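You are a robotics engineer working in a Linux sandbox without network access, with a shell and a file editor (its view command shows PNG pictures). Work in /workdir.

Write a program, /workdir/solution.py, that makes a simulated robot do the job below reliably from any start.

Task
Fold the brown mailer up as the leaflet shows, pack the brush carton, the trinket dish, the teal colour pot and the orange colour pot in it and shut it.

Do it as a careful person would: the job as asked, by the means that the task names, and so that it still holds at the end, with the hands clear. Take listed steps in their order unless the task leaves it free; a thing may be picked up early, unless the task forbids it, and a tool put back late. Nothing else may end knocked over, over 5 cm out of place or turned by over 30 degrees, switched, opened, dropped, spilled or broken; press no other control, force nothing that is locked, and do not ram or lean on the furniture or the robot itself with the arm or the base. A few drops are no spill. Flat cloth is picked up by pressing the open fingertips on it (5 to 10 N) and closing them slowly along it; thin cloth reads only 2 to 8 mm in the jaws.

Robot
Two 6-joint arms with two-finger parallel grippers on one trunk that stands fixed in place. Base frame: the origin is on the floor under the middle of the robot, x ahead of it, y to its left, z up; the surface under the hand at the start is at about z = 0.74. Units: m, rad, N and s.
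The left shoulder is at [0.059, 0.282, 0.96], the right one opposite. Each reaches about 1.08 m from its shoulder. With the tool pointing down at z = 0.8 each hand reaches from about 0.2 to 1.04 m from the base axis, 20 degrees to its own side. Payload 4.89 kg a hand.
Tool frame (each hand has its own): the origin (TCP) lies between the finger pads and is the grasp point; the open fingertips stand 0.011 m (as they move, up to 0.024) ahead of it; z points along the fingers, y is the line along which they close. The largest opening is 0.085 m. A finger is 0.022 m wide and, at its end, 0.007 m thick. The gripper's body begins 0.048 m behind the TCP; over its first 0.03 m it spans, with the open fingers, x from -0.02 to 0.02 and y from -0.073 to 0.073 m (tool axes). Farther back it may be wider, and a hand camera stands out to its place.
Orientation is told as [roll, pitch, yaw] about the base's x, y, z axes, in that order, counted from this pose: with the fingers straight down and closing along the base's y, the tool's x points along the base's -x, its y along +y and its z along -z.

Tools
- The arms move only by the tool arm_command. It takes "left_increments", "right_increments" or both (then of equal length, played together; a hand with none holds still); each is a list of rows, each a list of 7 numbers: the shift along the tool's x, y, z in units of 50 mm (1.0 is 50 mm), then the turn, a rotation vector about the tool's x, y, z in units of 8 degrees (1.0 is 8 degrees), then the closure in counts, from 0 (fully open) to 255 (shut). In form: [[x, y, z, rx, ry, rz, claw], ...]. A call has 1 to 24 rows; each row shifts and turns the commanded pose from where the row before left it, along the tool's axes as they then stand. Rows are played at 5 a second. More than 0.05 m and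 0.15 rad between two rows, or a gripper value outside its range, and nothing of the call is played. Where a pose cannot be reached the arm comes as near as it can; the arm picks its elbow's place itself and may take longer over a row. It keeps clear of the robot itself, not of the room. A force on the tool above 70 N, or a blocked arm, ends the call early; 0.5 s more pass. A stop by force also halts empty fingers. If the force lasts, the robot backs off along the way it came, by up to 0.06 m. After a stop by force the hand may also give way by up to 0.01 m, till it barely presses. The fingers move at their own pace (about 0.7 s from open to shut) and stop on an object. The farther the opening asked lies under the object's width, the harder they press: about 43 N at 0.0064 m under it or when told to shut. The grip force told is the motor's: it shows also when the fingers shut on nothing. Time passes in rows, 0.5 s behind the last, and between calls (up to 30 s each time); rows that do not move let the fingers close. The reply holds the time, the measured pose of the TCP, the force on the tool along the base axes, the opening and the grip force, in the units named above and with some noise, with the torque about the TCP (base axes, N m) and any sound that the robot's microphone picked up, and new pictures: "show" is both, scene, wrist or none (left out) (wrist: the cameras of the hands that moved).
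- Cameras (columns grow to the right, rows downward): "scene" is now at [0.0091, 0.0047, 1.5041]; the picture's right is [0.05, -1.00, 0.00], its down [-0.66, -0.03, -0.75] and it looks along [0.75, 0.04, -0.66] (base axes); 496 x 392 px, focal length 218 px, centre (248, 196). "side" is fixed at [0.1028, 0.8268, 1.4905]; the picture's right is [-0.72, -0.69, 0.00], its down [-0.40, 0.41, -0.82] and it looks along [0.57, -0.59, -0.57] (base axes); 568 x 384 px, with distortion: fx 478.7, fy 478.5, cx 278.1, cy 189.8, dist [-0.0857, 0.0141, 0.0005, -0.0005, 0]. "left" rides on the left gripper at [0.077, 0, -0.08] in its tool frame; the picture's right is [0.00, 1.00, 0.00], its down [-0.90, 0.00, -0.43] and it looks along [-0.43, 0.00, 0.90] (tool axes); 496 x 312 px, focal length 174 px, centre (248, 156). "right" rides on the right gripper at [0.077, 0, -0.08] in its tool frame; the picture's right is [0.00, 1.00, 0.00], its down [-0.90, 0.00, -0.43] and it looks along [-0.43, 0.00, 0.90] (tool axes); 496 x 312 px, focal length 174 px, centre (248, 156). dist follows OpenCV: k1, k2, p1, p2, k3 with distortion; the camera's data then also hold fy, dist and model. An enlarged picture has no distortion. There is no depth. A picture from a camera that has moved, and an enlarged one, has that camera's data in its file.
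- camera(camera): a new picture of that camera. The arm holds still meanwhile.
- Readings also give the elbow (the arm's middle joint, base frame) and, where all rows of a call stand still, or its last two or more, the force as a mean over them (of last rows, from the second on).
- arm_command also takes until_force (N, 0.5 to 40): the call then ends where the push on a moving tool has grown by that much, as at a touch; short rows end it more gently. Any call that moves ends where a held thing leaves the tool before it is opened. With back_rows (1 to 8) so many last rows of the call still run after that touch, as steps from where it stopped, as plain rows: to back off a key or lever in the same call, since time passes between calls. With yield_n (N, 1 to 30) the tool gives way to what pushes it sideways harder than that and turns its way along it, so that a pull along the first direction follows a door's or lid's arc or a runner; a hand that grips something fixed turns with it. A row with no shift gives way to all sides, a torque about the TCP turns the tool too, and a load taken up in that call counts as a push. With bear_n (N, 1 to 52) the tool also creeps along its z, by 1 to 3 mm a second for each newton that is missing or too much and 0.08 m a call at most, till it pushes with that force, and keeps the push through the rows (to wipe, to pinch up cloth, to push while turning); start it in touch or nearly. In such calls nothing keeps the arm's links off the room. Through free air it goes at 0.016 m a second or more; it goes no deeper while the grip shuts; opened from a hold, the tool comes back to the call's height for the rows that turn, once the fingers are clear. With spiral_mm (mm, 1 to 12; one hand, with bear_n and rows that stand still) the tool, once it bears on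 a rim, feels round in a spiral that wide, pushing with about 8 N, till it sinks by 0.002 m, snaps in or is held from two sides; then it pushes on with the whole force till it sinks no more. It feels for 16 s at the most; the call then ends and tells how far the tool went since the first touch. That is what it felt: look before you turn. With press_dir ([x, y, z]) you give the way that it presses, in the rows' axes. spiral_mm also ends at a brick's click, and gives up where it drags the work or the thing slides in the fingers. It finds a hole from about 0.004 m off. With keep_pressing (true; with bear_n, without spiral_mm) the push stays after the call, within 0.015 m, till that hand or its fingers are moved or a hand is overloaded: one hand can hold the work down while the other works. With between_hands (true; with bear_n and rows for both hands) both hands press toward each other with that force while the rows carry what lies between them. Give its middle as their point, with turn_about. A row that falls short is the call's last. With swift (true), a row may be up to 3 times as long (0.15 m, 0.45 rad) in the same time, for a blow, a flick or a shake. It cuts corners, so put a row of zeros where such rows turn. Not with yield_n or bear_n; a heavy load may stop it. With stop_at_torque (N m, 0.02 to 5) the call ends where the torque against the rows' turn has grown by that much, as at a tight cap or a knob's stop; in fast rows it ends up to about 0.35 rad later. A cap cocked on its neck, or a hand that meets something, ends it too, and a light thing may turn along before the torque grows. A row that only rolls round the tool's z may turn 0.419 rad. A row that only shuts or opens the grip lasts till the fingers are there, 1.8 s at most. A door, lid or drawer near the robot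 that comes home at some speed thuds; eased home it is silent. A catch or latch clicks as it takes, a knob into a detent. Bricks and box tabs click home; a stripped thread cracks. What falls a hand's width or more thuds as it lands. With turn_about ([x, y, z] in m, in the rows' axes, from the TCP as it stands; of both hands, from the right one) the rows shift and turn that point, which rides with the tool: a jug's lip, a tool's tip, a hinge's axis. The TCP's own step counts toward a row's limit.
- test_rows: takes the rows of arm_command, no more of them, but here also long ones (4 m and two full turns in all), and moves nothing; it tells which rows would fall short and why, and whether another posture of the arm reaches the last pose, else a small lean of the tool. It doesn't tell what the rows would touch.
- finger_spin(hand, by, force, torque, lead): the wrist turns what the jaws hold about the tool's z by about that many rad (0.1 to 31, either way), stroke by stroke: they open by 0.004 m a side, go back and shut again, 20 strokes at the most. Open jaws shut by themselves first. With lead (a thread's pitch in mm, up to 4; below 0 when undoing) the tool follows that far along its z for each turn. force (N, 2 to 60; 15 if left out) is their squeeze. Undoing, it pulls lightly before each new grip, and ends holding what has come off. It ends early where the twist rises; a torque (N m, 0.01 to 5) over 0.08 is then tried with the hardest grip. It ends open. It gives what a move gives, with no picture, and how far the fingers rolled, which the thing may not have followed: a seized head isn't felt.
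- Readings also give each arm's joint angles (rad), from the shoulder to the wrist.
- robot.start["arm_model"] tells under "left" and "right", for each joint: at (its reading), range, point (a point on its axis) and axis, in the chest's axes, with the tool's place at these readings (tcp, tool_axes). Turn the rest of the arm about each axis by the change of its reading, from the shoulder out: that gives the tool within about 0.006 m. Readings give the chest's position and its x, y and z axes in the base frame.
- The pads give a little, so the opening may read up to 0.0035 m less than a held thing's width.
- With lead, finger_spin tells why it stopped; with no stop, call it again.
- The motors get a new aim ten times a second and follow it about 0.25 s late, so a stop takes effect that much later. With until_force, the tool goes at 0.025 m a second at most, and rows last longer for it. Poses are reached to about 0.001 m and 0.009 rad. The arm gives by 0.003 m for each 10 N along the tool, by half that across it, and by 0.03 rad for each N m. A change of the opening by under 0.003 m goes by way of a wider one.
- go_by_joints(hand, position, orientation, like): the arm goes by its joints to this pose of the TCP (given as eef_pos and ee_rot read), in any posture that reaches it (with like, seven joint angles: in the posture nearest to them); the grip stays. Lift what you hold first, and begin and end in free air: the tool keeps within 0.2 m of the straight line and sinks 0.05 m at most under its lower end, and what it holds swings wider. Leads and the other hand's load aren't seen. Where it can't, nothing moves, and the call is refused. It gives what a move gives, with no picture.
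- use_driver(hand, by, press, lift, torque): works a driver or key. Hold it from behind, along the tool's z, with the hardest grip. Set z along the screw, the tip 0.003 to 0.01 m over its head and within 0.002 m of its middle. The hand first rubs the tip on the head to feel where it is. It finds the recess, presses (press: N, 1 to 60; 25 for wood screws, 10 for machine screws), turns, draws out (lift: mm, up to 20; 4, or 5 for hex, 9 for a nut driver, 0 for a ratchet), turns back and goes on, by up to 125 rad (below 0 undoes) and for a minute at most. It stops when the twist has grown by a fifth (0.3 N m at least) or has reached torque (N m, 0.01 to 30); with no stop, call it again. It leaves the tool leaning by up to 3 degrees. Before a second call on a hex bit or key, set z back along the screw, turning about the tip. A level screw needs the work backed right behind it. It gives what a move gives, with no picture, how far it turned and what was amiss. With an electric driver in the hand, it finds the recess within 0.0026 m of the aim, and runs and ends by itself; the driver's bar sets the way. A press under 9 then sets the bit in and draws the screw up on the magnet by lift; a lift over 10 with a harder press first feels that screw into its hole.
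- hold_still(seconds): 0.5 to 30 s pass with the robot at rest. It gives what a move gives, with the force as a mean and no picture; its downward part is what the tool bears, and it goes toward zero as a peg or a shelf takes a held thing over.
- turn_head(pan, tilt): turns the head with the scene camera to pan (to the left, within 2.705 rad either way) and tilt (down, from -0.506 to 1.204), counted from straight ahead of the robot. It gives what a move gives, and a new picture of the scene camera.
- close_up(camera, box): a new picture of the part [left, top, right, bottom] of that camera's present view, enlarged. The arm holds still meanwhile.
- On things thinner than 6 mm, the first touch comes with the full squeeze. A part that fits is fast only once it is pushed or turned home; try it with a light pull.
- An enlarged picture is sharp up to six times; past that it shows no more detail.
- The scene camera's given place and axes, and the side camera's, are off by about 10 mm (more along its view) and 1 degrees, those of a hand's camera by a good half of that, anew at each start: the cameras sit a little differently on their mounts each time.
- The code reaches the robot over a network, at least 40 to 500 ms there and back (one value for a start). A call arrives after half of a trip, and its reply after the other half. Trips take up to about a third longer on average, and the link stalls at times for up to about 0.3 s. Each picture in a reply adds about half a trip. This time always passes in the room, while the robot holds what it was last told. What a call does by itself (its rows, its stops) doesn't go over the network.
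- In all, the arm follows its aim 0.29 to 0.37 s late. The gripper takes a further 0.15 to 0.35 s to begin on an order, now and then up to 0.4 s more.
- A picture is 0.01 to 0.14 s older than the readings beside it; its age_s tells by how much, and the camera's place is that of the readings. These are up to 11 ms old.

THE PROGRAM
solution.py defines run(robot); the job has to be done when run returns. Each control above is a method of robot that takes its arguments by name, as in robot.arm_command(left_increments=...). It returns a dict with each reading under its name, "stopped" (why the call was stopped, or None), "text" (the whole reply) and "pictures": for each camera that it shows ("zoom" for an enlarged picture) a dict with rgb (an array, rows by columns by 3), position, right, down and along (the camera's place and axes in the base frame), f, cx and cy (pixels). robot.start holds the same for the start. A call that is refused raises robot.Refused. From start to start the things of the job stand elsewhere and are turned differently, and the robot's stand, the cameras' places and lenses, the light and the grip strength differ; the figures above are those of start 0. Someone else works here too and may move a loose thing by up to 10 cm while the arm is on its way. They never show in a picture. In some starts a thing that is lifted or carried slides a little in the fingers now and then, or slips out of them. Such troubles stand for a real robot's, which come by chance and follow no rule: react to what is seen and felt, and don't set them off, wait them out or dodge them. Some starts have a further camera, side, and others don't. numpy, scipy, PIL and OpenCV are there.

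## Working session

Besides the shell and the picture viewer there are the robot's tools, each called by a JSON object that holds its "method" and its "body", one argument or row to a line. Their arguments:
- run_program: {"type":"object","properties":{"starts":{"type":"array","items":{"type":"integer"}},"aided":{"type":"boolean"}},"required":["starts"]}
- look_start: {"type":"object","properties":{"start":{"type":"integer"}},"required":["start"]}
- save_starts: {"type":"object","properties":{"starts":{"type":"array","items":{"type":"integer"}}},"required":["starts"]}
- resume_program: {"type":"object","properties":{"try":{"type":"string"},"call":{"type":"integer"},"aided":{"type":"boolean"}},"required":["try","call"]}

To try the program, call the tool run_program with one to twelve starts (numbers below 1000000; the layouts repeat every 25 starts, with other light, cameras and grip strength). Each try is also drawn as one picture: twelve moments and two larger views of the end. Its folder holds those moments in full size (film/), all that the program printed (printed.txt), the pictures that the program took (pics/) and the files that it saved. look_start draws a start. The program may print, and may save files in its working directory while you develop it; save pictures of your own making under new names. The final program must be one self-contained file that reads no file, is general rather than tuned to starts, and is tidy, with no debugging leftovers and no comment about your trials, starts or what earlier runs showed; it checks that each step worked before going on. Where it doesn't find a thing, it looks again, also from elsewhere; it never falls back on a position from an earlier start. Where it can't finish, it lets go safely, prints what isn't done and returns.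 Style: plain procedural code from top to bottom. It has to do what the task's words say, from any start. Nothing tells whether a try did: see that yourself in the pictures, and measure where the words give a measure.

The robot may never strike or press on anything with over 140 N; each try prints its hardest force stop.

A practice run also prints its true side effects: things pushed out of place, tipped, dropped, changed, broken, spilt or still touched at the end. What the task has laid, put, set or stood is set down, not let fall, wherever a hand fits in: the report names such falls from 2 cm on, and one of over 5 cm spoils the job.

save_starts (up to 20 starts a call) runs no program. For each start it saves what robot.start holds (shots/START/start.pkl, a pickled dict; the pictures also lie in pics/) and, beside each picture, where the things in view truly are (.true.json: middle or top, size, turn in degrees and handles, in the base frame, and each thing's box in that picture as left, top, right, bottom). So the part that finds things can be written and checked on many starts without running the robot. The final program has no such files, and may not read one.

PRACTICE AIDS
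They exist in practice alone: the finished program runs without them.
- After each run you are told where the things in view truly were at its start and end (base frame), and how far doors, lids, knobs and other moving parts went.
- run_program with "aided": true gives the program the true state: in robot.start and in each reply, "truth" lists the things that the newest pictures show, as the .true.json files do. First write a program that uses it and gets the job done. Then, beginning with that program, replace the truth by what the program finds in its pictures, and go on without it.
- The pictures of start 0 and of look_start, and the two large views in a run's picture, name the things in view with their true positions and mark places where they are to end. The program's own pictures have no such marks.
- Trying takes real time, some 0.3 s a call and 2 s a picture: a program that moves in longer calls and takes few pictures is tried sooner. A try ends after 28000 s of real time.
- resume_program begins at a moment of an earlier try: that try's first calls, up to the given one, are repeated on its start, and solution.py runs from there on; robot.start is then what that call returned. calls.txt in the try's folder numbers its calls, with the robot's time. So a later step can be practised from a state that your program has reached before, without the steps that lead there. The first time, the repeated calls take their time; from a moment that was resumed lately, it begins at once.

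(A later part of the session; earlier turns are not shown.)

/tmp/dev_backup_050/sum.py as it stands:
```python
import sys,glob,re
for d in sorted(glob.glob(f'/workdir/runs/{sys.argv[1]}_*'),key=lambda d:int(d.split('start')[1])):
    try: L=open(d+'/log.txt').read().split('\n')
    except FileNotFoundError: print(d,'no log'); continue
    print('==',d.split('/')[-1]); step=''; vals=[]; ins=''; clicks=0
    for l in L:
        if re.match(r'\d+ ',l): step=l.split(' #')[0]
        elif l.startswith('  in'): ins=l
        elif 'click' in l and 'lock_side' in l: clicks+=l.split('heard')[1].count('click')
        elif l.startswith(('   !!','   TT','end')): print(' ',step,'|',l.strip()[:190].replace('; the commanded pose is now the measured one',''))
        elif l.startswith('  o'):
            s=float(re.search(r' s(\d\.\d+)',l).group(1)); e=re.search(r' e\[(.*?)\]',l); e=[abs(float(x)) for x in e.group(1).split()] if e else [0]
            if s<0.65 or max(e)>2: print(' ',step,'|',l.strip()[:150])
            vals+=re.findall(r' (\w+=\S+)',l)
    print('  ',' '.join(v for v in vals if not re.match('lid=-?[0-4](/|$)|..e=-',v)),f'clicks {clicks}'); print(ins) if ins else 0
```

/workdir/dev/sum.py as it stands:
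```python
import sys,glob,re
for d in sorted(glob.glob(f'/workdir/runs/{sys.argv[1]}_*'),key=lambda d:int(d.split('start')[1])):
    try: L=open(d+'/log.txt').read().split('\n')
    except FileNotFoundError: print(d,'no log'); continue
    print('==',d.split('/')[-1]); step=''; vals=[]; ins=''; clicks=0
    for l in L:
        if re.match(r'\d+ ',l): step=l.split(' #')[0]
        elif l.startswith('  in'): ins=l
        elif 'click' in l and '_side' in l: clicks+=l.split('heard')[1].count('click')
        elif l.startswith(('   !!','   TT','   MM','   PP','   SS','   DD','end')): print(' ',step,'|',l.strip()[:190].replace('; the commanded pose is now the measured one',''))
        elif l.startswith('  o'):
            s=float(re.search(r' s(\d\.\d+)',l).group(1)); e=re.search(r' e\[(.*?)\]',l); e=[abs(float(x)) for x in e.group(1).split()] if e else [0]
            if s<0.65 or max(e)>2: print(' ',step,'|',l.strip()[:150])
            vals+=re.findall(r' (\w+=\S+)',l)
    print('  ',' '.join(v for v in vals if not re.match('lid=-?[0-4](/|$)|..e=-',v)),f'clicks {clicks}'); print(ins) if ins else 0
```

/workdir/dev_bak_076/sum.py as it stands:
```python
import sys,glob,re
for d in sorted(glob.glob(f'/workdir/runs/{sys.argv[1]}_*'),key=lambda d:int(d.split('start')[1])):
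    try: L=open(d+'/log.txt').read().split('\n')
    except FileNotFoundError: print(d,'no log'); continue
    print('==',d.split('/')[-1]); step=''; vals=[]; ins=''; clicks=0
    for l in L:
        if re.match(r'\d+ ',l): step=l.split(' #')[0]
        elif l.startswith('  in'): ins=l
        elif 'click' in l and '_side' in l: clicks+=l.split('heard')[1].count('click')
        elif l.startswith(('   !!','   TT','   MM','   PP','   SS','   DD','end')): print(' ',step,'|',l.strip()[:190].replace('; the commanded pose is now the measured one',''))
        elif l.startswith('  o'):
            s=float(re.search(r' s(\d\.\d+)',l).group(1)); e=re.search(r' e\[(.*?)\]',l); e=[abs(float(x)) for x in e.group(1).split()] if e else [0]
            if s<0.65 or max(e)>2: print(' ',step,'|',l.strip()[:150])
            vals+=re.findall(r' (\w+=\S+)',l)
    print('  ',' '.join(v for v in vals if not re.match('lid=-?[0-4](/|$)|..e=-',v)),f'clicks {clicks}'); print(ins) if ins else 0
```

```bash
cd /workdir; python3 dev/sum.py 076 | grep -v "held thing left the tool$"
```

```text
== 076_start102
  2 make_room | PP park teal pot [ 649.1 -205.3    0. ]
  2 make_room | PP park orange pot [1016.5 -181.     0. ]
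  19 step_aside | end 1087.8
   fw=80 bw=0 bw=26/26 bw=96 fw=85 bw=85 fw=82 rbe=92 rfe=90/93 bw=87 fw=79 lbe=92 lfe=90/94 low=-0/0 liw=19 low=90/90 bw=87 row=-0/0 riw=20 row=89/90 bw=86 lw=99/99 rw=93/93 tf=58 bw=90 lid=78 lid=90 clicks 4
  in tp[-51  24] op[-51 -21] bc[22 34] td[ 18 -12] | bc[21 33 11]y1 td[ 18 -12  12] cp[-51  24  12] cp[-50 -21  12]
== 076_start103
  2 make_room | PP park brush carton [963.  169.5  19.8]
  19 step_aside | end 906.3
   fw=83 bw=0 bw=25/25 bw=93 fw=92 bw=82 fw=82 rbe=88 rfe=90/92 bw=85 fw=81 lbe=95 lfe=90/92 low=0/0 liw=17 low=89/90 bw=87 row=-0/0 riw=20 row=90/90 bw=87 lw=102/98 rw=102/99 tf=61 lid=-5 lid=-5 bw=92 lid=77 lid=90 clicks 4
  in tp[-51  26] op[-50 -19] bc[16 30] td[ 17 -15] | bc[17 29 11]y-0 td[ 17 -16  12] cp[-50  26  12] cp[-49 -19  12]
== 076_start104
  2 make_room | PP park trinket dish [841.7 173.4   0. ]
  5 fold_back_wall | TT the front and back walls do not stand upright
  8 fold_side('left',) | TT the tabs of the left wall have not clicked in
  8 fold_side('left',) | TT the tabs of the left wall have not clicked in
  19 step_aside | end 1058.1
   fw=82 bw=-0 bw=24/24 bw=95 fw=79 bw=95 bw=95 fw=89 bw=84 fw=80 rbe=95 rfe=90/90 bw=86 fw=80 lbe=90 lfe=90/92 low=0/0 liw=15 low=68/46 low=114/52 low=89/90 bw=86 row=-0/0 riw=19 row=90/90 bw=86 lw=98/97 rw=95/95 tf=55 bw=88 lid=83 lid=88 clicks 4
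  in tp[-49  22] bc[20 37] td[ 18 -12] op[-50 -22] | bc[22 37 11]y-0 td[ 19 -11  12] cp[-48  22  12] cp[-48 -22  12]
== 076_start106
  2 make_room | PP park brush carton [745.4 204.1 146.6]
  2 make_room | MM #54 brush carton now at [791. 166. 749.] {'yaw': 147.0, 'tilt': 0, 'foot_top_z': [0.74, 0.758]}
  2 make_room | PP park trinket dish [987.4 153.2   0. ]
  8 fold_side('left',) | TT the tabs of the left wall have not clicked in
  19 step_aside | end 1010.6
   fw=83 bw=0 bw=25/25 bw=94 fw=87 bw=85 fw=83 rbe=94 rfe=90/90 bw=85 fw=80 lbe=96 lfe=90/92 low=1/-0 liw=19 low=67/49 low=90/89 bw=85 row=-0/0 riw=19 row=89/90 bw=86 lw=96/95 rw=92/92 tf=55 bw=88 lid=82 lid=89 clicks 4
  in tp[-47  21] op[-50 -21] bc[20 35] td[ 18 -14] | bc[20 35 11]y0 td[ 18 -13  12] cp[-47  21  12] cp[-49 -21  12]
== 076_start107
  2 make_room | PP park teal pot [ 708.9 -233.8    0. ]
  8 fold_side('left',) | TT the tabs of the left wall have not clicked in
  19 step_aside | end 1207.3
   fw=83 bw=0 bw=26/26 bw=94 fw=91 bw=84 fw=83 rbe=95 rfe=90/92 bw=86 fw=81 lbe=94 lfe=90/93 low=1/0 liw=15 low=121/49 low=90/90 bw=87 row=0/0 riw=21 row=90/90 bw=86 lw=99/95 rw=95/94 tf=56 bw=90 lid=80 lid=90 clicks 4
  in tp[-47  22] bc[19 36] td[ 17 -12] op[-50 -21] | bc[20 35 11]y0 td[ 17 -12  12] cp[-47  22  12] cp[-49 -21  12]
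== 076_start108
  2 make_room | PP park teal pot [ 718.9 -225.3    0. ]
  2 make_room | MM #54 colour pot now at [ 738. -323.  750.] {'yaw': 81.0, 'tilt': 0, 'foot_top_z': [0.74, 0.761]}
  8 fold_side('left',) | TT the tabs of the left wall have not clicked in
  8 fold_side('left',) | o29 #314 make_room s0.08 [661.1  -1.8   0.4] e[ 1.1 -0.8  0.4]
  8 fold_side('left',) | o30 #318 get_set s0.63 [660.7  -1.4   0.5] e[ 0.4 -0.1  0.2] low=121/53 (lwt 25) (lw 7) (liw 73) (lfe 96) (rfe 95)
  8 fold_side('left',) | o31 #328 approach s0.04 [661.4  -1.8   0.5] e[ 1.4 -0.5  0.1] (rfe 95) (fw 85) (lw 7) (liw 73) (lwt 25)
  8 fold_side('left',) | TT the left wall does not stay upright
  8 fold_side('left',) | o35 #392 approach s0.06 [662.8  -1.4   0.4] e[0.8 0.3 0.1] (fw 86) (rfe 95) (lw 7) (liw 66) (lwt 40)
  11 pack('orange pot',) | SS stray [array([-46., -21.])]
  19 step_aside | end 1092.3
   fw=81 bw=-0 bw=26/25 bw=95 fw=91 bw=85 fw=84 rbe=89 rfe=90/95 bw=83 fw=80 lbe=87 lfe=90/96 low=1/-0 liw=14 low=121/53 low=53/54 bw=89 low=54/54 low=90/90 bw=89 row=0/0 riw=17 row=89/90 bw=87 lw=97/97 rw=101/97 tf=58 bw=88 lid=82 lid=89 clicks 4
  in tp[-48  22] op[-48 -20] bc[21 34] td[ 19 -11] | bc[19 32 11]y-0 td[ 20 -11  12] cp[-48  22  12] cp[-48 -20  12]
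== 076_start109
  2 make_room | PP park teal pot [ 861.7 -215.     0. ]
  2 make_room | PP park brush carton [701.5 191.4  78.7]
  8 fold_side('left',) | !! #300 bear_down:1022  heard: click, click
  19 step_aside | end 916.0
   fw=81 bw=0 bw=25/25 bw=93 fw=87 bw=82 fw=80 rbe=93 rfe=90/91 bw=81 fw=79 lbe=91 lfe=90/91 low=1/0 liw=14 low=89/89 bw=85 row=-0/0 riw=23 row=90/89 bw=85 lw=94/94 rw=93/93 tf=57 bw=88 lid=81 lid=88 clicks 2
  in tp[-49  20] op[-49 -21] bc[20 34] td[ 19 -12] | bc[23 32 11]y0 td[ 19 -12  12] cp[-48  18  12] cp[-49 -22  12]
== 076_start110
  2 make_room | PP park teal pot [1033.5 -130.3    0. ]
  2 make_room | PP park orange pot [ 721.2 -252.7    0. ]
  19 step_aside | end 834.3
   fw=82 bw=0 bw=25/25 bw=94 fw=90 bw=84 fw=84 rbe=90 rfe=90/90 bw=85 fw=80 lbe=91 lfe=90/90 low=0/-0 liw=17 low=89/90 bw=86 row=0/0 riw=19 row=90/90 bw=86 lw=94/93 rw=96/96 tf=57 bw=92 lid=76 lid=90 clicks 4
  in tp[-49  21] op[-50 -22] bc[23 36] td[ 18 -14] | bc[24 35 11]y0 td[ 18 -14  12] cp[-48  20  12] cp[-50 -22  12]
== 076_start112
  2 make_room | PP park brush carton [691.3 245.3 155.4]
  2 make_room | PP park trinket dish [999.7 276.7   0. ]
  19 step_aside | end 836.2
   fw=81 bw=-0 bw=24/24 bw=95 fw=89 bw=83 fw=81 rbe=90 rfe=90/90 bw=85 fw=80 lbe=90 lfe=90/91 low=0/0 liw=15 low=89/90 bw=86 row=0/0 riw=19 row=90/90 bw=86 lw=94/94 rw=100/96 tf=56 bw=88 lid=81 lid=89 clicks 4
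  in tp[-48  25] td[ 18 -14] op[-51 -22] bc[14 29] | bc[19 30 11]y0 td[ 19 -14  12] cp[-47  25  12] cp[-49 -22  12]
== 076_start113
  2 make_room | PP park brush carton [787.6 273.5 131.3]
  8 fold_side('left',) | TT the left wall does not stay upright
  10 pack('teal pot',) | MM #456 colour pot now at [ 775. -306.  750.] {'yaw': 4.0, 'tilt': 0, 'foot_top_z': [0.74, 0.761]}
  10 pack('teal pot',) | MM #457 colour pot now at [ 749. -282.  750.] {'yaw': 4.0, 'tilt': 0, 'foot_top_z': [0.74, 0.761]}
  12 pack('brush carton',) | MM #513 brush carton now at [783. 282. 749.] {'yaw': -179.0, 'tilt': 0, 'foot_top_z': [0.74, 0.758]}
  19 step_aside | end 1136.8
   fw=83 bw=-0 bw=26/26 bw=94 fw=88 bw=82 fw=81 rbe=87 rfe=90/96 bw=82 fw=81 lbe=85 lfe=90/96 low=1 liw=18 low=53/55 bw=89 low=53/55 low=89/90 bw=89 row=-0/0 riw=22 row=90/90 bw=89 lw=105/97 lid=-6 rw=102/99 lid=-6 lid=-6 tf=59 bw=88 lid=82 lid=89 clicks 4
  in tp[-51  23] op[-50 -21] bc[23 35] td[ 19 -13] | bc[24 34 11]y-0 td[ 19 -12  12] cp[-50  23  12] cp[-49 -21  12]
```

```bash
cd /workdir && wc -l dev/p*.py && cat dev/p1.py && cat dev/build.sh
```

```text
  287 dev/p1.py
  409 dev/p2.py
  310 dev/p3.py
  305 dev/p4.py
  328 dev/p5.py
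 1639 total
"""Folds a flat mailer into a box, packs four things in it and shuts it.

Lengths are in mm and angles in degrees. A pose is (TCP position, tool axes, jaw opening).
The mailer's own frame has its origin in the middle of the base panel, v pointing to the lid
and u to the side. In a hand's poses u counts toward that hand's own side, and so do azimuths:
0 is outward, 90 toward the lid, -90 toward the front wall, 180 inward.
"""
import re

import cv2
import numpy as np
from scipy import ndimage
from scipy.spatial import cKDTree
from scipy.spatial.transform import Rotation

HANDS = ("left", "right")
SIDE = {"left": 1, "right": -1}
OTHER = {"left": "right", "right": "left"}
X, Y, Z = np.eye(3)
FINGERS_DOWN = np.diag([-1.0, 1.0, -1.0])
TABLE_Z = 740.0
OPEN = 85.0

state = {}


class Trouble(Exception):
    """A step did not work."""


def expect(condition, complaint):
    if not condition:
        raise Trouble(complaint)


# ---------------------------------------------------------------- geometry

def turn(axis, angle):
    return Rotation.from_rotvec(np.asarray(axis, float) * np.radians(angle)).as_matrix()


def unit(angle):
    return np.array([np.cos(np.radians(angle)), np.sin(np.radians(angle))])


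def level(angle):
    return np.append(unit(angle), 0.0)


def bearing(vector):
    return np.degrees(np.arctan2(vector[1], vector[0]))


def distance(one, other):
    """How far two places lie apart on the table."""
    return np.linalg.norm(one[:2] - other[:2])


def wrap(angle, period=360):
    return (angle + period / 2) % period - period / 2


def tip_length(opening):
    """How far the fingertips stand ahead of the TCP."""
    return np.interp(opening, [0, 21, 42, 64, 85], [23.9, 23.5, 21.5, 17.5, 10.8])


def hand_axes(camera, lean=0, toward=0):
    """Fingers down, the hand's camera on the bearing 'camera', the wrist leaning to the bearing 'toward'."""
    return turn(level(toward + 90), lean) @ turn(Z, camera + 180) @ FINGERS_DOWN


def lean_and_yaw(axes):
    """A hand's orientation as the rotation vector of its lean, with its yaw in the third place."""
    lean = np.cross(Z, -axes[:, 2])
    lean *= np.arctan2(np.linalg.norm(lean), -axes[2, 2]) / (np.linalg.norm(lean) + 1e-12)
    upright = Rotation.from_rotvec(-lean).as_matrix() @ axes
    return np.degrees(lean) + Z * bearing(-upright[:, 0])


def axes_from(angles):
    return Rotation.from_rotvec(np.radians(angles * (1, 1, 0))).as_matrix() @ turn(Z, angles[2]) @ FINGERS_DOWN


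def tip_pose(point, axes, opening=0.0, offset=(0, 0, 0)):
    """The pose that has the middle of the fingertips, plus an offset in tool axes, at a point."""
    return point - axes @ (np.asarray(offset, float) + Z * tip_length(opening)), axes, opening


def raised(pose, height):
    return pose[0] + Z * height, pose[1], pose[2]


def backed(pose, length):
    return pose[0] - pose[1][:, 2] * length, pose[1], pose[2]


def opened(pose, opening):
    return pose[0], pose[1], opening


def swung(centre, radius, angle):
    return np.add(centre, radius * unit(angle))


def box_point(u, v, z=0.0):
    x, y, heading = state["box"]
    return np.array([x, y, TABLE_Z + z]) + v * level(heading) + u * level(heading + 90)


def in_box_frame(place):
    """(u, v) of a place on the table."""
    offset, heading = place[:2] - state["box"][:2], state["box"][2]
    return np.array([offset @ unit(heading + 90), offset @ unit(heading)])


def is_in_box(place):
    return (abs(in_box_frame(place)) < (90, 58)).all()


def box_bearing(hand, azimuth):
    return state["box"][2] + SIDE[hand] * (90 - azimuth)


def at(hand, u, v, z, camera=0, lean=0, toward=0, opening=0.0, offset=(0, 0, 0)):
    """A fingertip pose in the mailer's frame, mirrored for the right hand."""
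    axes = hand_axes(box_bearing(hand, camera), lean, box_bearing(hand, toward))
    return tip_pose(box_point(SIDE[hand] * u, v, z), axes, opening, offset)


def spare_reach(hand, pose):
    """How much farther the arm could stretch at a pose."""
    wrist = pose[0] - 242 * pose[1][:, 2] - state["shoulders"][hand]
    elbow_axis = level(bearing(wrist) + 90 + SIDE[hand] * np.degrees(np.arcsin(136 / np.hypot(*wrist[:2]))))
    link = np.cross(elbow_axis, pose[1][:, 2])
    return 814 - np.linalg.norm(np.cross(elbow_axis, wrist + 100 * link / np.linalg.norm(link)))


def within_reach(hand, point, camera):
    """The most upright axes with which a hand's fingertips reach a point; it leans toward its shoulder."""
    options = [hand_axes(camera, lean, bearing(state["shoulders"][hand] - point)) for lean in range(46)]
    return next((axes for axes in options if spare_reach(hand, tip_pose(point, axes)) > 12), options[-1])


def tip_extent(axes, direction):
    """How far the shut fingertips stand out from their middle in a direction."""
    return 11 * abs(direction @ axes[:, 0]) + 7 * abs(direction @ axes[:, 1])


def ready(hand):
    """Beside the box and clear of its flaps, with the camera seeing it from the side."""
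    return at(hand, 230, -25, 150, -90, 10, 0)


def viewpoint(target, length, camera, lean, toward):
    """The pose from which a hand's camera sees a point clear of the fingers."""
    axes = hand_axes(camera, lean, toward)
    sight = axes @ turn(Y, -14) @ Z
    return target - sight * length - axes @ np.array([77.0, 0, -80]), axes, 0.0


def aside(hand):
    return tip_pose(np.array([500.0, SIDE[hand] * 430.0, TABLE_Z + 230]), FINGERS_DOWN)


# ---------------------------------------------------------------- motion

def note(reply):
    state["reply"] = reply
    state["clicks"] += sum(line.count("click") for line in reply["text"].split("\n") if line.startswith("heard"))
    return reply


def wait(seconds=0.5):
    note(state["robot"].hold_still(seconds=seconds))


def measured(hand):
    reply = state["reply"]
    axes = Rotation.from_euler("xyz", reply[hand + "_ee_rot"]).as_matrix() @ FINGERS_DOWN
    return np.array(reply[hand + "_eef_pos"]) * 1000, axes, reply[hand + "_width"] * 1000


def jaws(hand):
    return measured(hand)[2]


def force(hand):
    reply = state["reply"]
    return np.array(reply.get(hand + "_mean force", reply[hand + "_wrist_force"]))


def check_aim(hand):
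    """After a stop the arm's aim is known only from its readings: each one in free air improves the estimate."""
    state["readings since stop"][hand] += 1
    share = 1 / state["readings since stop"][hand]
    (position, axes, opening), now = aim(hand), measured(hand)
    twist = Rotation.from_matrix(axes.T @ now[1]).as_rotvec()
    state["aim"][hand] = position + share * (now[0] - position), axes @ Rotation.from_rotvec(share * twist).as_matrix(), opening


def trim_aim(hand):
    """Takes a free hand's place from its readings, so that the moves close by are exact."""
    wait()
    state["aim"][hand] = (measured(hand)[0], *aim(hand)[1:])


def rows_along(start, poses):
    rows = []
    for before, after in zip([start] + poses, poses):
        shift = before[1].T @ (after[0] - before[0]) / 50
        twist = Rotation.from_matrix(before[1].T @ after[1]).as_rotvec() / np.radians(8)
        rows.append([float(n) for n in (*shift, *twist, np.clip(255 * (1 - after[2] / OPEN), 0, 255))])
    return rows


def in_steps(ways, step, twist):
    """Cuts the hands' lists of poses into equally many steps, each short enough for a row.

    A hand turns the way that does not take its camera round the far side, where its last joint ends.
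    """
    now = dict(state["aim"])
    steps = {hand: [] for hand in ways}
    for k in range(max(map(len, ways.values()))):
        goal = {hand: way[min(k, len(way) - 1)] for hand, way in ways.items()}
        shift = {hand: goal[hand][0] - now[hand][0] for hand in ways}
        swing = {hand: lean_and_yaw(goal[hand][1]) - lean_and_yaw(now[hand][1]) for hand in ways}
        count = max(max(np.linalg.norm(shift[hand]) / step, (np.hypot(*swing[hand][:2]) + abs(swing[hand][2])) / twist) for hand in ways)
        count = max(1, int(np.ceil(count - 1e-6)))
        for hand in ways:
            steps[hand] += [(now[hand][0] + shift[hand] * part, axes_from(lean_and_yaw(now[hand][1]) + swing[hand] * part), goal[hand][2])
                            for part in np.arange(1, count + 1) / count]
        now = goal
    return steps


def reset_aim(hand):
    state["aim"][hand] = opened(measured(hand), aim(hand)[2])
    state["readings since stop"][hand] = 0


def move_both(ways, step=40, twist=8.4):
    """Takes the hands through their lists of poses, past any that they nearly reach. After a stop each takes up its aim again."""
    steps = in_steps(ways, step, twist)
    stops = 0
    while any(steps.values()):
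        rows = {hand + "_increments": rows_along(aim(hand), poses[:24]) for hand, poses in steps.items()}
        reply = note(state["robot"].arm_command(**rows))
        short = [hand for hand in steps if f"{hand} hand out of reach" in reply["text"]]
        shortfalls = re.findall(r"row (\d+):.*?short by ([\d.]+) m and ([\d.]+) rad", reply["text"])
        last_rows = re.findall(r"row (\d+)", reply["stopped"] or "") + [row for row, _, _ in shortfalls]
        played = min(map(int, last_rows), default=24)
        for hand, poses in steps.items():
            state["aim"][hand], steps[hand] = poses[:played][-1], poses[played:]
        remaining = {hand: [aim(hand)] + steps.get(hand, []) for hand in HANDS}
        for hand in HANDS if reply["stopped"] else short:
            reset_aim(hand)
        expect(sum(float(far) < 0.02 and float(angle) < 0.1 for _, far, angle in shortfalls) >= len(short), "a pose is out of reach")
        if reply["stopped"]:
            stops += 1
            expect("held thing left" in reply["stopped"], reply["stopped"])
            expect(stops < 5 and not state["carried"], "what the hand held has slipped out")
            steps = in_steps(remaining, step + 1, 8.5)
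        elif short:
            steps = in_steps(steps, step + 1, 8.5)


def move(hand, *poses, step=40, twist=8.4):
    move_both({hand: list(poses)}, step, twist)


def aim(hand):
    return state["aim"][hand]


def set_jaws(hand, opening):
    move(hand, opened(aim(hand), opening))


def rest(*hands):
    move_both({hand: [ready(hand)] for hand in hands})
    for hand in hands:
        check_aim(hand)


def step_aside():
    move_both({hand: [aside(hand)] for hand in HANDS})
#!/bin/bash
# usage: build.sh [STOP] [RESUME_DIR STEP]
cd /workdir; cat dev/p[0-9]*.py dev/debug.py > solution.py; echo "STOP=${1:-99}" >> solution.py
if [ -n "$2" ]; then echo "RESUME=('$2',$3)" >> solution.py; grep "^$3 " runs/$2/log.txt; else echo "RESUME=None" >> solution.py; fi
```

```bash
cd /workdir && cat dev/p4.py
```

```text
# ---------------------------------------------------------------- folding the tray

def pin(hand, u, v, camera, lean, toward, depth=10):
    """Pins the mailer to the table with shut fingertips."""
    move(hand, at(hand, u, v, 18, camera, lean, toward))
    move(hand, at(hand, u, v, 1 - depth, camera, lean, toward), step=6)
    expect(8 < force(hand)[2] < 60, "the mailer is not held down")


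def bear_down(hand, newtons):
    for _ in range(5):
        missing = newtons - force(hand)[2]
        if missing > 2:
            move(hand, raised(aim(hand), -min(0.4 * missing, 5)), step=2)


def tip_height(hand):
    position, axes, opening = measured(hand)
    return position[2] + axes[2, 2] * tip_length(opening) - TABLE_Z


def approach(way):
    """Takes the hands along poses that depend on the mailer's place, and follows if it has moved meanwhile."""
    move_both(way())
    for _ in range(3):
        if observe() < 5:
            return
        move_both({hand: poses[-1:] for hand, poses in way().items()})
    raise Trouble("the mailer does not lie still")


def pin_base(hand):
    approach(lambda: {hand: [at(hand, 25, -2, 130, -45, 15, -20)]})
    pin(hand, 25, -2, -45, 15, -20)


def unpin(hand):
    move(hand, raised(aim(hand), 135))
    rest(hand)


def is_near(name, angle, tolerance):
    return abs(state["folds"][name] - angle) <= tolerance


def hold_front_wall(hand, shift=0):
    """Takes hold of the standing front wall and slides the box home, or so far to the hand's side of that."""
    def astride(height):
        return backed(opened(at(hand, 46, -58.5, 36, 0, 25, -9), 24), height)

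    approach(lambda: {hand: [astride(110)]})
    move(hand, astride(30), astride(0), step=25)
    set_jaws(hand, 0)
    expect(1 < jaws(hand) < 6, "the fingers have missed the front wall")
    if shift or not is_home(7, 12, 3):
        state["box"] = state["home"] + Y * SIDE[hand] * shift
        move(hand, opened(astride(0), 0), step=10, twist=3)


def release_front_wall(hand):
    set_jaws(hand, 24)
    move(hand, backed(aim(hand), 50), opened(at(hand, 150, -70, 125, 0, 25, -9), 24))


def slide_box(hand, shift=0):
    if shift or not is_home(7, 12, 3):
        hold_front_wall(hand, shift)
        release_front_wall(hand)


def get_set(*panels):
    """Before a fold: the items out of the way, the box at home, the hands beside it and the panels' angles known."""
    make_room()
    slide_box("left")
    rest(*HANDS)
    observe({name: state["folds"].get(name, 0) for name in panels})


def behind_front_wall(angle, u, radius=42, lean=0):
    return at("right", u, *swung((-56, 0), radius, 180 - angle), -90, lean, -90, offset=(-11, 0, 0))


def raise_front_wall():
    """The front wall lies over the table's edge: a slanted finger lifts it and folds it well past upright, as it springs back."""
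    make_room()
    bring_home()
    approach(lambda: {"left": [at("left", 15, 25, 110, 0, 25, 20)], "right": [at("right", 30, -150, 110, -90, 20, -90)]})
    expect(is_home(12, 25, 7), "the blank has been moved")
    pin("left", 15, 25, 0, 25, 20)
    move("right", behind_front_wall(20, 30, 85, 35), behind_front_wall(-12, 30, 68, 35))
    move("right", *[behind_front_wall(angle, np.interp(angle, [40, 110], [30, 50]), np.interp(angle, [-12, 15, 50], [52, 48, 42]),
                                      np.interp(angle, [30, 80], [35, 0])) for angle in np.linspace(-12, 150, 24)], step=8)
    wait(3)
    move("right", *[behind_front_wall(angle, 50) for angle in range(140, 70, -15)], at("right", 50, -100, 110, -90))
    move("left", raised(aim("left"), 110))
    rest(*HANDS)
    observe({"front wall": 84, "left front ear": -10, "right front ear": -10})
    expect(is_near("front wall", 88, 22), "the front wall does not stand")


def lifting_base(angle, opening=0):
    """The right hand holding the front wall while the base swings up about the back crease."""
    lean = angle * 0.44
    v, z = swung((56, 0), 114, 180 - angle) + 12 * unit(90 - lean)
    return at("right", 50, v, z, 0, lean, 90, opening)


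def behind_lid(angle):
    """The right fingertips under the lid, sliding in toward the back wall as both swing up."""
    stages = [20, 90, 105, 120, 135, 145, 160]
    radius = np.interp(angle, stages, [172, 170, 160, 120, 72, 46, 42])
    lean = np.interp(angle, stages, [65, 60, 50, 35, 20, 10, 5])
    u = np.interp(angle, stages, [65, 65, 62, 55, 45, 35, 30])
    out = unit(angle - 90)
    v, z = swung((56, 0), radius, angle) + out * (1 + 11 * abs(out[0]) + 7 * abs(out[1]) * np.sin(np.radians(lean)))
    return at("right", u, v, z, -90, lean, 0)


def crease_back_wall():
    """Nothing gets under the flat lid, so the back wall is pinned and the base swung up instead: the lid then lifts off the table."""
    approach(lambda: {"right": [at("right", 50, -57, 100, opening=35)]})
    move("right", at("right", 50, -57, 13, opening=35), step=20)
    set_jaws("right", 0)
    expect(1 < jaws("right") < 6, "the fingers have missed the front wall")
    state["box"] = state["home"]
    move("right", lifting_base(0), step=10)
    approach(lambda: {"left": [at("left", 60, 82, 100, 0, 25, 0)]})
    pin("left", 60, 82, 0, 25, 0, depth=7)
    move("right", *[lifting_base(angle) for angle in range(7, 64, 7)])
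    wait(1)
    move("right", *[lifting_base(angle) for angle in range(56, 27, -7)])
    move("left", raised(aim("left"), 30), at("left", 150, 60, 90, 0, 25, 0))
    move_both({"right": [lifting_base(angle) for angle in (21, 14, 7, 0)], "left": [at("left", 130, -5, 60, 0, 35, 0)]})
    pin("left", 130, -5, 0, 35, 0, depth=7)
    set_jaws("right", 28)
    move("right", at("right", 50, -58, 100, opening=28))
    rest("right")
    observe({"back wall": 22})
    expect(state["folds"]["back wall"] > 12, "the lid has not lifted off the table")


def fold_back_wall():
    """Swings the lid and the back wall far over the base, then does the front wall again, so that both stay upright."""
    get_set("back wall")
    if state["folds"]["back wall"] < 12:
        crease_back_wall()
    else:
        move("left", at("left", 130, -5, 100, 0, 35, 0))
        pin("left", 130, -5, 0, 35, 0, depth=7)
    move("right", at("right", 200, 60, 130, -90, 10, 0), at("right", 160, 225, 90, -90, 50, 0), at("right", 110, 225, 42, -90, 65, 0))
    move("right", at("right", 65, 222, 42, -90, 65, 0), step=20)
    move("right", *[behind_lid(angle) for angle in [*range(20, 91, 7), *np.arange(96, 160, 4.5)]])
    wait(8)
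    move("right", *[behind_lid(angle) for angle in range(150, 69, -10)], at("right", 200, 150, 170, -90, 40, 0), ready("right"))
    move("right", at("right", 40, -110, 130, -90), at("right", 40, -100, 45, -90))
    move("right", *[behind_front_wall(angle, 40) for angle in np.linspace(70, 159, 13)])
    wait(8)
    move("right", *[behind_front_wall(angle, 40) for angle in range(150, 70, -15)], at("right", 40, -100, 110, -90))
    move("left", raised(aim("left"), 110))
    rest(*HANDS)
    observe({"back wall": 92, "lid": 0, "front wall": 93, **{f"{hand} {end} ear": -20 for hand in HANDS for end in ("front", "back")}})
    expect(is_near("back wall", 93, 10) and is_near("front wall", 93, 10), "the front and back walls do not stand upright")


def behind_flap(hand, hinge, end, radius, z, angle, lean, toward, gap=0):
    """Shut fingertips on the outer face of an upright flap that is turned in by an angle, at the front (-1) or back (1) end."""
    out = unit(end * (90 - angle))
    axes = at(hand, 0, 0, 0, -90, lean, toward)[1]
    u, v = swung(hinge, radius, -end * angle) + out * (1 + gap + tip_extent(axes, level(box_bearing(hand, bearing(out)))))
    return at(hand, u, v, z, -90, lean, toward)


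def behind_ear(hand, end, angle, gap=0):
    toward = end * np.interp(angle, [-35, 0, 45, 90, 165], [55, 30, 10, -5, -25] if end < 0 else [38, 25, 3, -10, -25])
    lean = 40 if end < 0 else np.interp(angle, [-30, 0, 60, 110], [41, 48, 48, 40])
    return behind_flap(hand, (88.3, end * 57), end, 33, 12, angle, lean, toward, gap)


def fold_ears(hand):
    """Turns the two ears of one side in, far enough for them to spring back to square."""
    ears = {f"{hand} back ear": 1, f"{hand} front ear": -1}
    get_set(*ears)
    pin_base(OTHER[hand])
    for end in (end for name, end in ears.items() if state["folds"][name] <= 55):
        start, finish = behind_ear(hand, end, -30, 10), behind_ear(hand, end, 75, 5)
        move(hand, raised(backed(start, 60), 40), backed(start, 60), start)
        move(hand, *[behind_ear(hand, end, angle) for angle in np.linspace(-30, 166, 21)])
        wait(1)
        move(hand, *[behind_ear(hand, end, angle) for angle in np.linspace(166, 85, 6)], finish, backed(finish, 60), raised(backed(finish, 60), 60))
    rest(hand)
    unpin(OTHER[hand])
    observe({"back wall": 85, "front wall": 85, **dict.fromkeys(ears, 90)})
    expect(all(state["folds"][name] > 55 for name in ears), f"the {hand} ears have not turned in")


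def crease_side(hand):
    """Wedges the edge of the flat side flap off the table, so that a finger can get under it."""
    def at_edge(u, z):
        return at(hand, u, 0, z, offset=(-11, 0, 0))

    for radius in (49.5, 48, 46.5):
        move(hand, at_edge(218, 100), at_edge(214, 20))
        move(hand, at_edge(213, 6), at_edge(212, -1), at_edge(147.5 + radius, -1), step=3)
        move(hand, *[at_edge(*swung((147.5, -1), radius, angle)) for angle in [1.5, 3, 4.5, *np.arange(6, 56, 2.5)]])
        move(hand, at_edge(190, 48), at_edge(222, 45))
        rest(hand)
        observe({f"{hand} inner wall": 20})
        if state["folds"][f"{hand} inner wall"] > 5:
            return
    raise Trouble(f"the {hand} side flap has not lifted")


def under_side(hand, u, z, lean):
    """The inner edge of the shut fingertips at a point, the wrist leaning outward."""
    return at(hand, u, -10, z, 0, lean, 0, offset=(-11, 0, 0))


def lift_side(hand):
    """Gets under the side flap and swings it up by its far edge, so that it stays well off the table."""
    move(hand, under_side(hand, 218, 100, 15), under_side(hand, 218, 40, 15))
    move(hand, under_side(hand, 214, 11, 22), under_side(hand, 197, 11, 22), step=10)
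    way = [under_side(hand, *swung((90.8, 1), np.interp(angle, [10, 40], [103, 97]), angle), np.interp(angle, [10, 60], [25, 35]))
           for angle in range(10, 91, 8)]
    move(hand, *way, *way[-3:3:-2])


def stand_side(hand):
    """Pushes the outer wall upright and slides up over its top, which tips the inner wall over the ears."""
    move(hand, under_side(hand, 185, 75, 35), under_side(hand, 170, 24, 35))
    move(hand, *[under_side(hand, *swung((91.8, 1), 46, angle), 35) for angle in range(30, 91, 10)], step=10)
    move(hand, *[under_side(hand, u, z, 35) for u, z in ((91.8, 59), (86, 68), (80, 69))], step=4)


def press_ridge(hand):
    """Folds the stiffer of the two creases along the top of the wall by rolling the fingertips over it under load."""
    def on_ridge(u, z, lean):
        return at(hand, u, -10, z, 0, lean, 0)

    move(hand, on_ridge(88, 62, 30), step=3)
    move(hand, on_ridge(88, 58, 28), on_ridge(87, 54, 23), on_ridge(86, 48, 20), step=2, twist=4)
    move(hand, on_ridge(86.5, 45, 10), on_ridge(88, 44, 0), step=2, twist=4)
    bear_down(hand, 30)
    if tip_height(hand) > 58:
        bear_down(hand, 52)
    wait(2)
    move(hand, on_ridge(88, 66, 10), on_ridge(120, 85, 20), on_ridge(170, 90, 20), step=15)


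def astride_side(hand, u, z, lean, opening):
    """The outer fingertip's pad at a point, the jaws closing across the side wall."""
    return at(hand, u, 0, z, -90, lean, 0, opening, (0, SIDE[hand] * opening / 2, 0))


def close_side(hand):
    """Takes the sprung double wall between the fingers and stands it up over the ears."""
    move(hand, astride_side(hand, 185, 70, 30, 38), astride_side(hand, 170, 42, 35, 38))
    move(hand, astride_side(hand, 92.5, 45, 35, 38), step=10)
    move(hand, *[astride_side(hand, 92.4, *stage) for stage in ((38, 25, 36), (28, 12, 32), (20, 0, 24))], step=4, twist=4)


def squeeze_side(hand):
    """Squeezes the double wall shut and drags its inner half down, so that the tabs find their slots."""
    for opening in (16, 10, 6, 2):
        move(hand, astride_side(hand, min(92.3, 88.5 + opening / 2), 16, 0, opening), step=3)
    thickness = jaws(hand)
    if state["clicks"] < 2:
        move(hand, astride_side(hand, 89.5, 9, 0, 2), step=2)
    move(hand, astride_side(hand, 105, 16, 0, 33))
    move(hand, astride_side(hand, 105, 25, 0, 70))
    move(hand, raised(aim(hand), 80))
    expect(4 < thickness < 12, f"the {hand} wall has not closed over the ears")


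def lock_side(hand):
    """Presses on the double wall until its two tabs click into the base."""
    move(hand, at(hand, 88.5, -10, 105))
    move(hand, at(hand, 88.5, -10, 62), step=15)
    move(hand, at(hand, 88.5, -10, 51), step=2)
    for newtons in (15, 25, 40):
        if state["clicks"] < 2:
            bear_down(hand, newtons)
    locked = state["clicks"] >= 2 or tip_height(hand) < 55.6
    move(hand, at(hand, 88.5, -10, 130))
    expect(locked, f"the tabs of the {hand} wall have not clicked in")


def fold_side(hand):
    get_set(f"{hand} outer wall")
    pin_base(OTHER[hand])
    if state["folds"][f"{hand} outer wall"] < 25:
        crease_side(hand)
        lift_side(hand)
    stand_side(hand)
    press_ridge(hand)
    state["clicks"] = 0
    close_side(hand)
    squeeze_side(hand)
    lock_side(hand)
    rest(hand)
    unpin(OTHER[hand])
    state["folds"].update({f"{hand} {panel}": 90 for panel in ("wall top", "inner wall", "front ear", "back ear")})
    observe({f"{hand} outer wall": 90, "back wall": 90, "lid": state["folds"]["lid"]})
    expect(is_near(f"{hand} outer wall", 90, 8), f"the {hand} wall does not stay upright")
```

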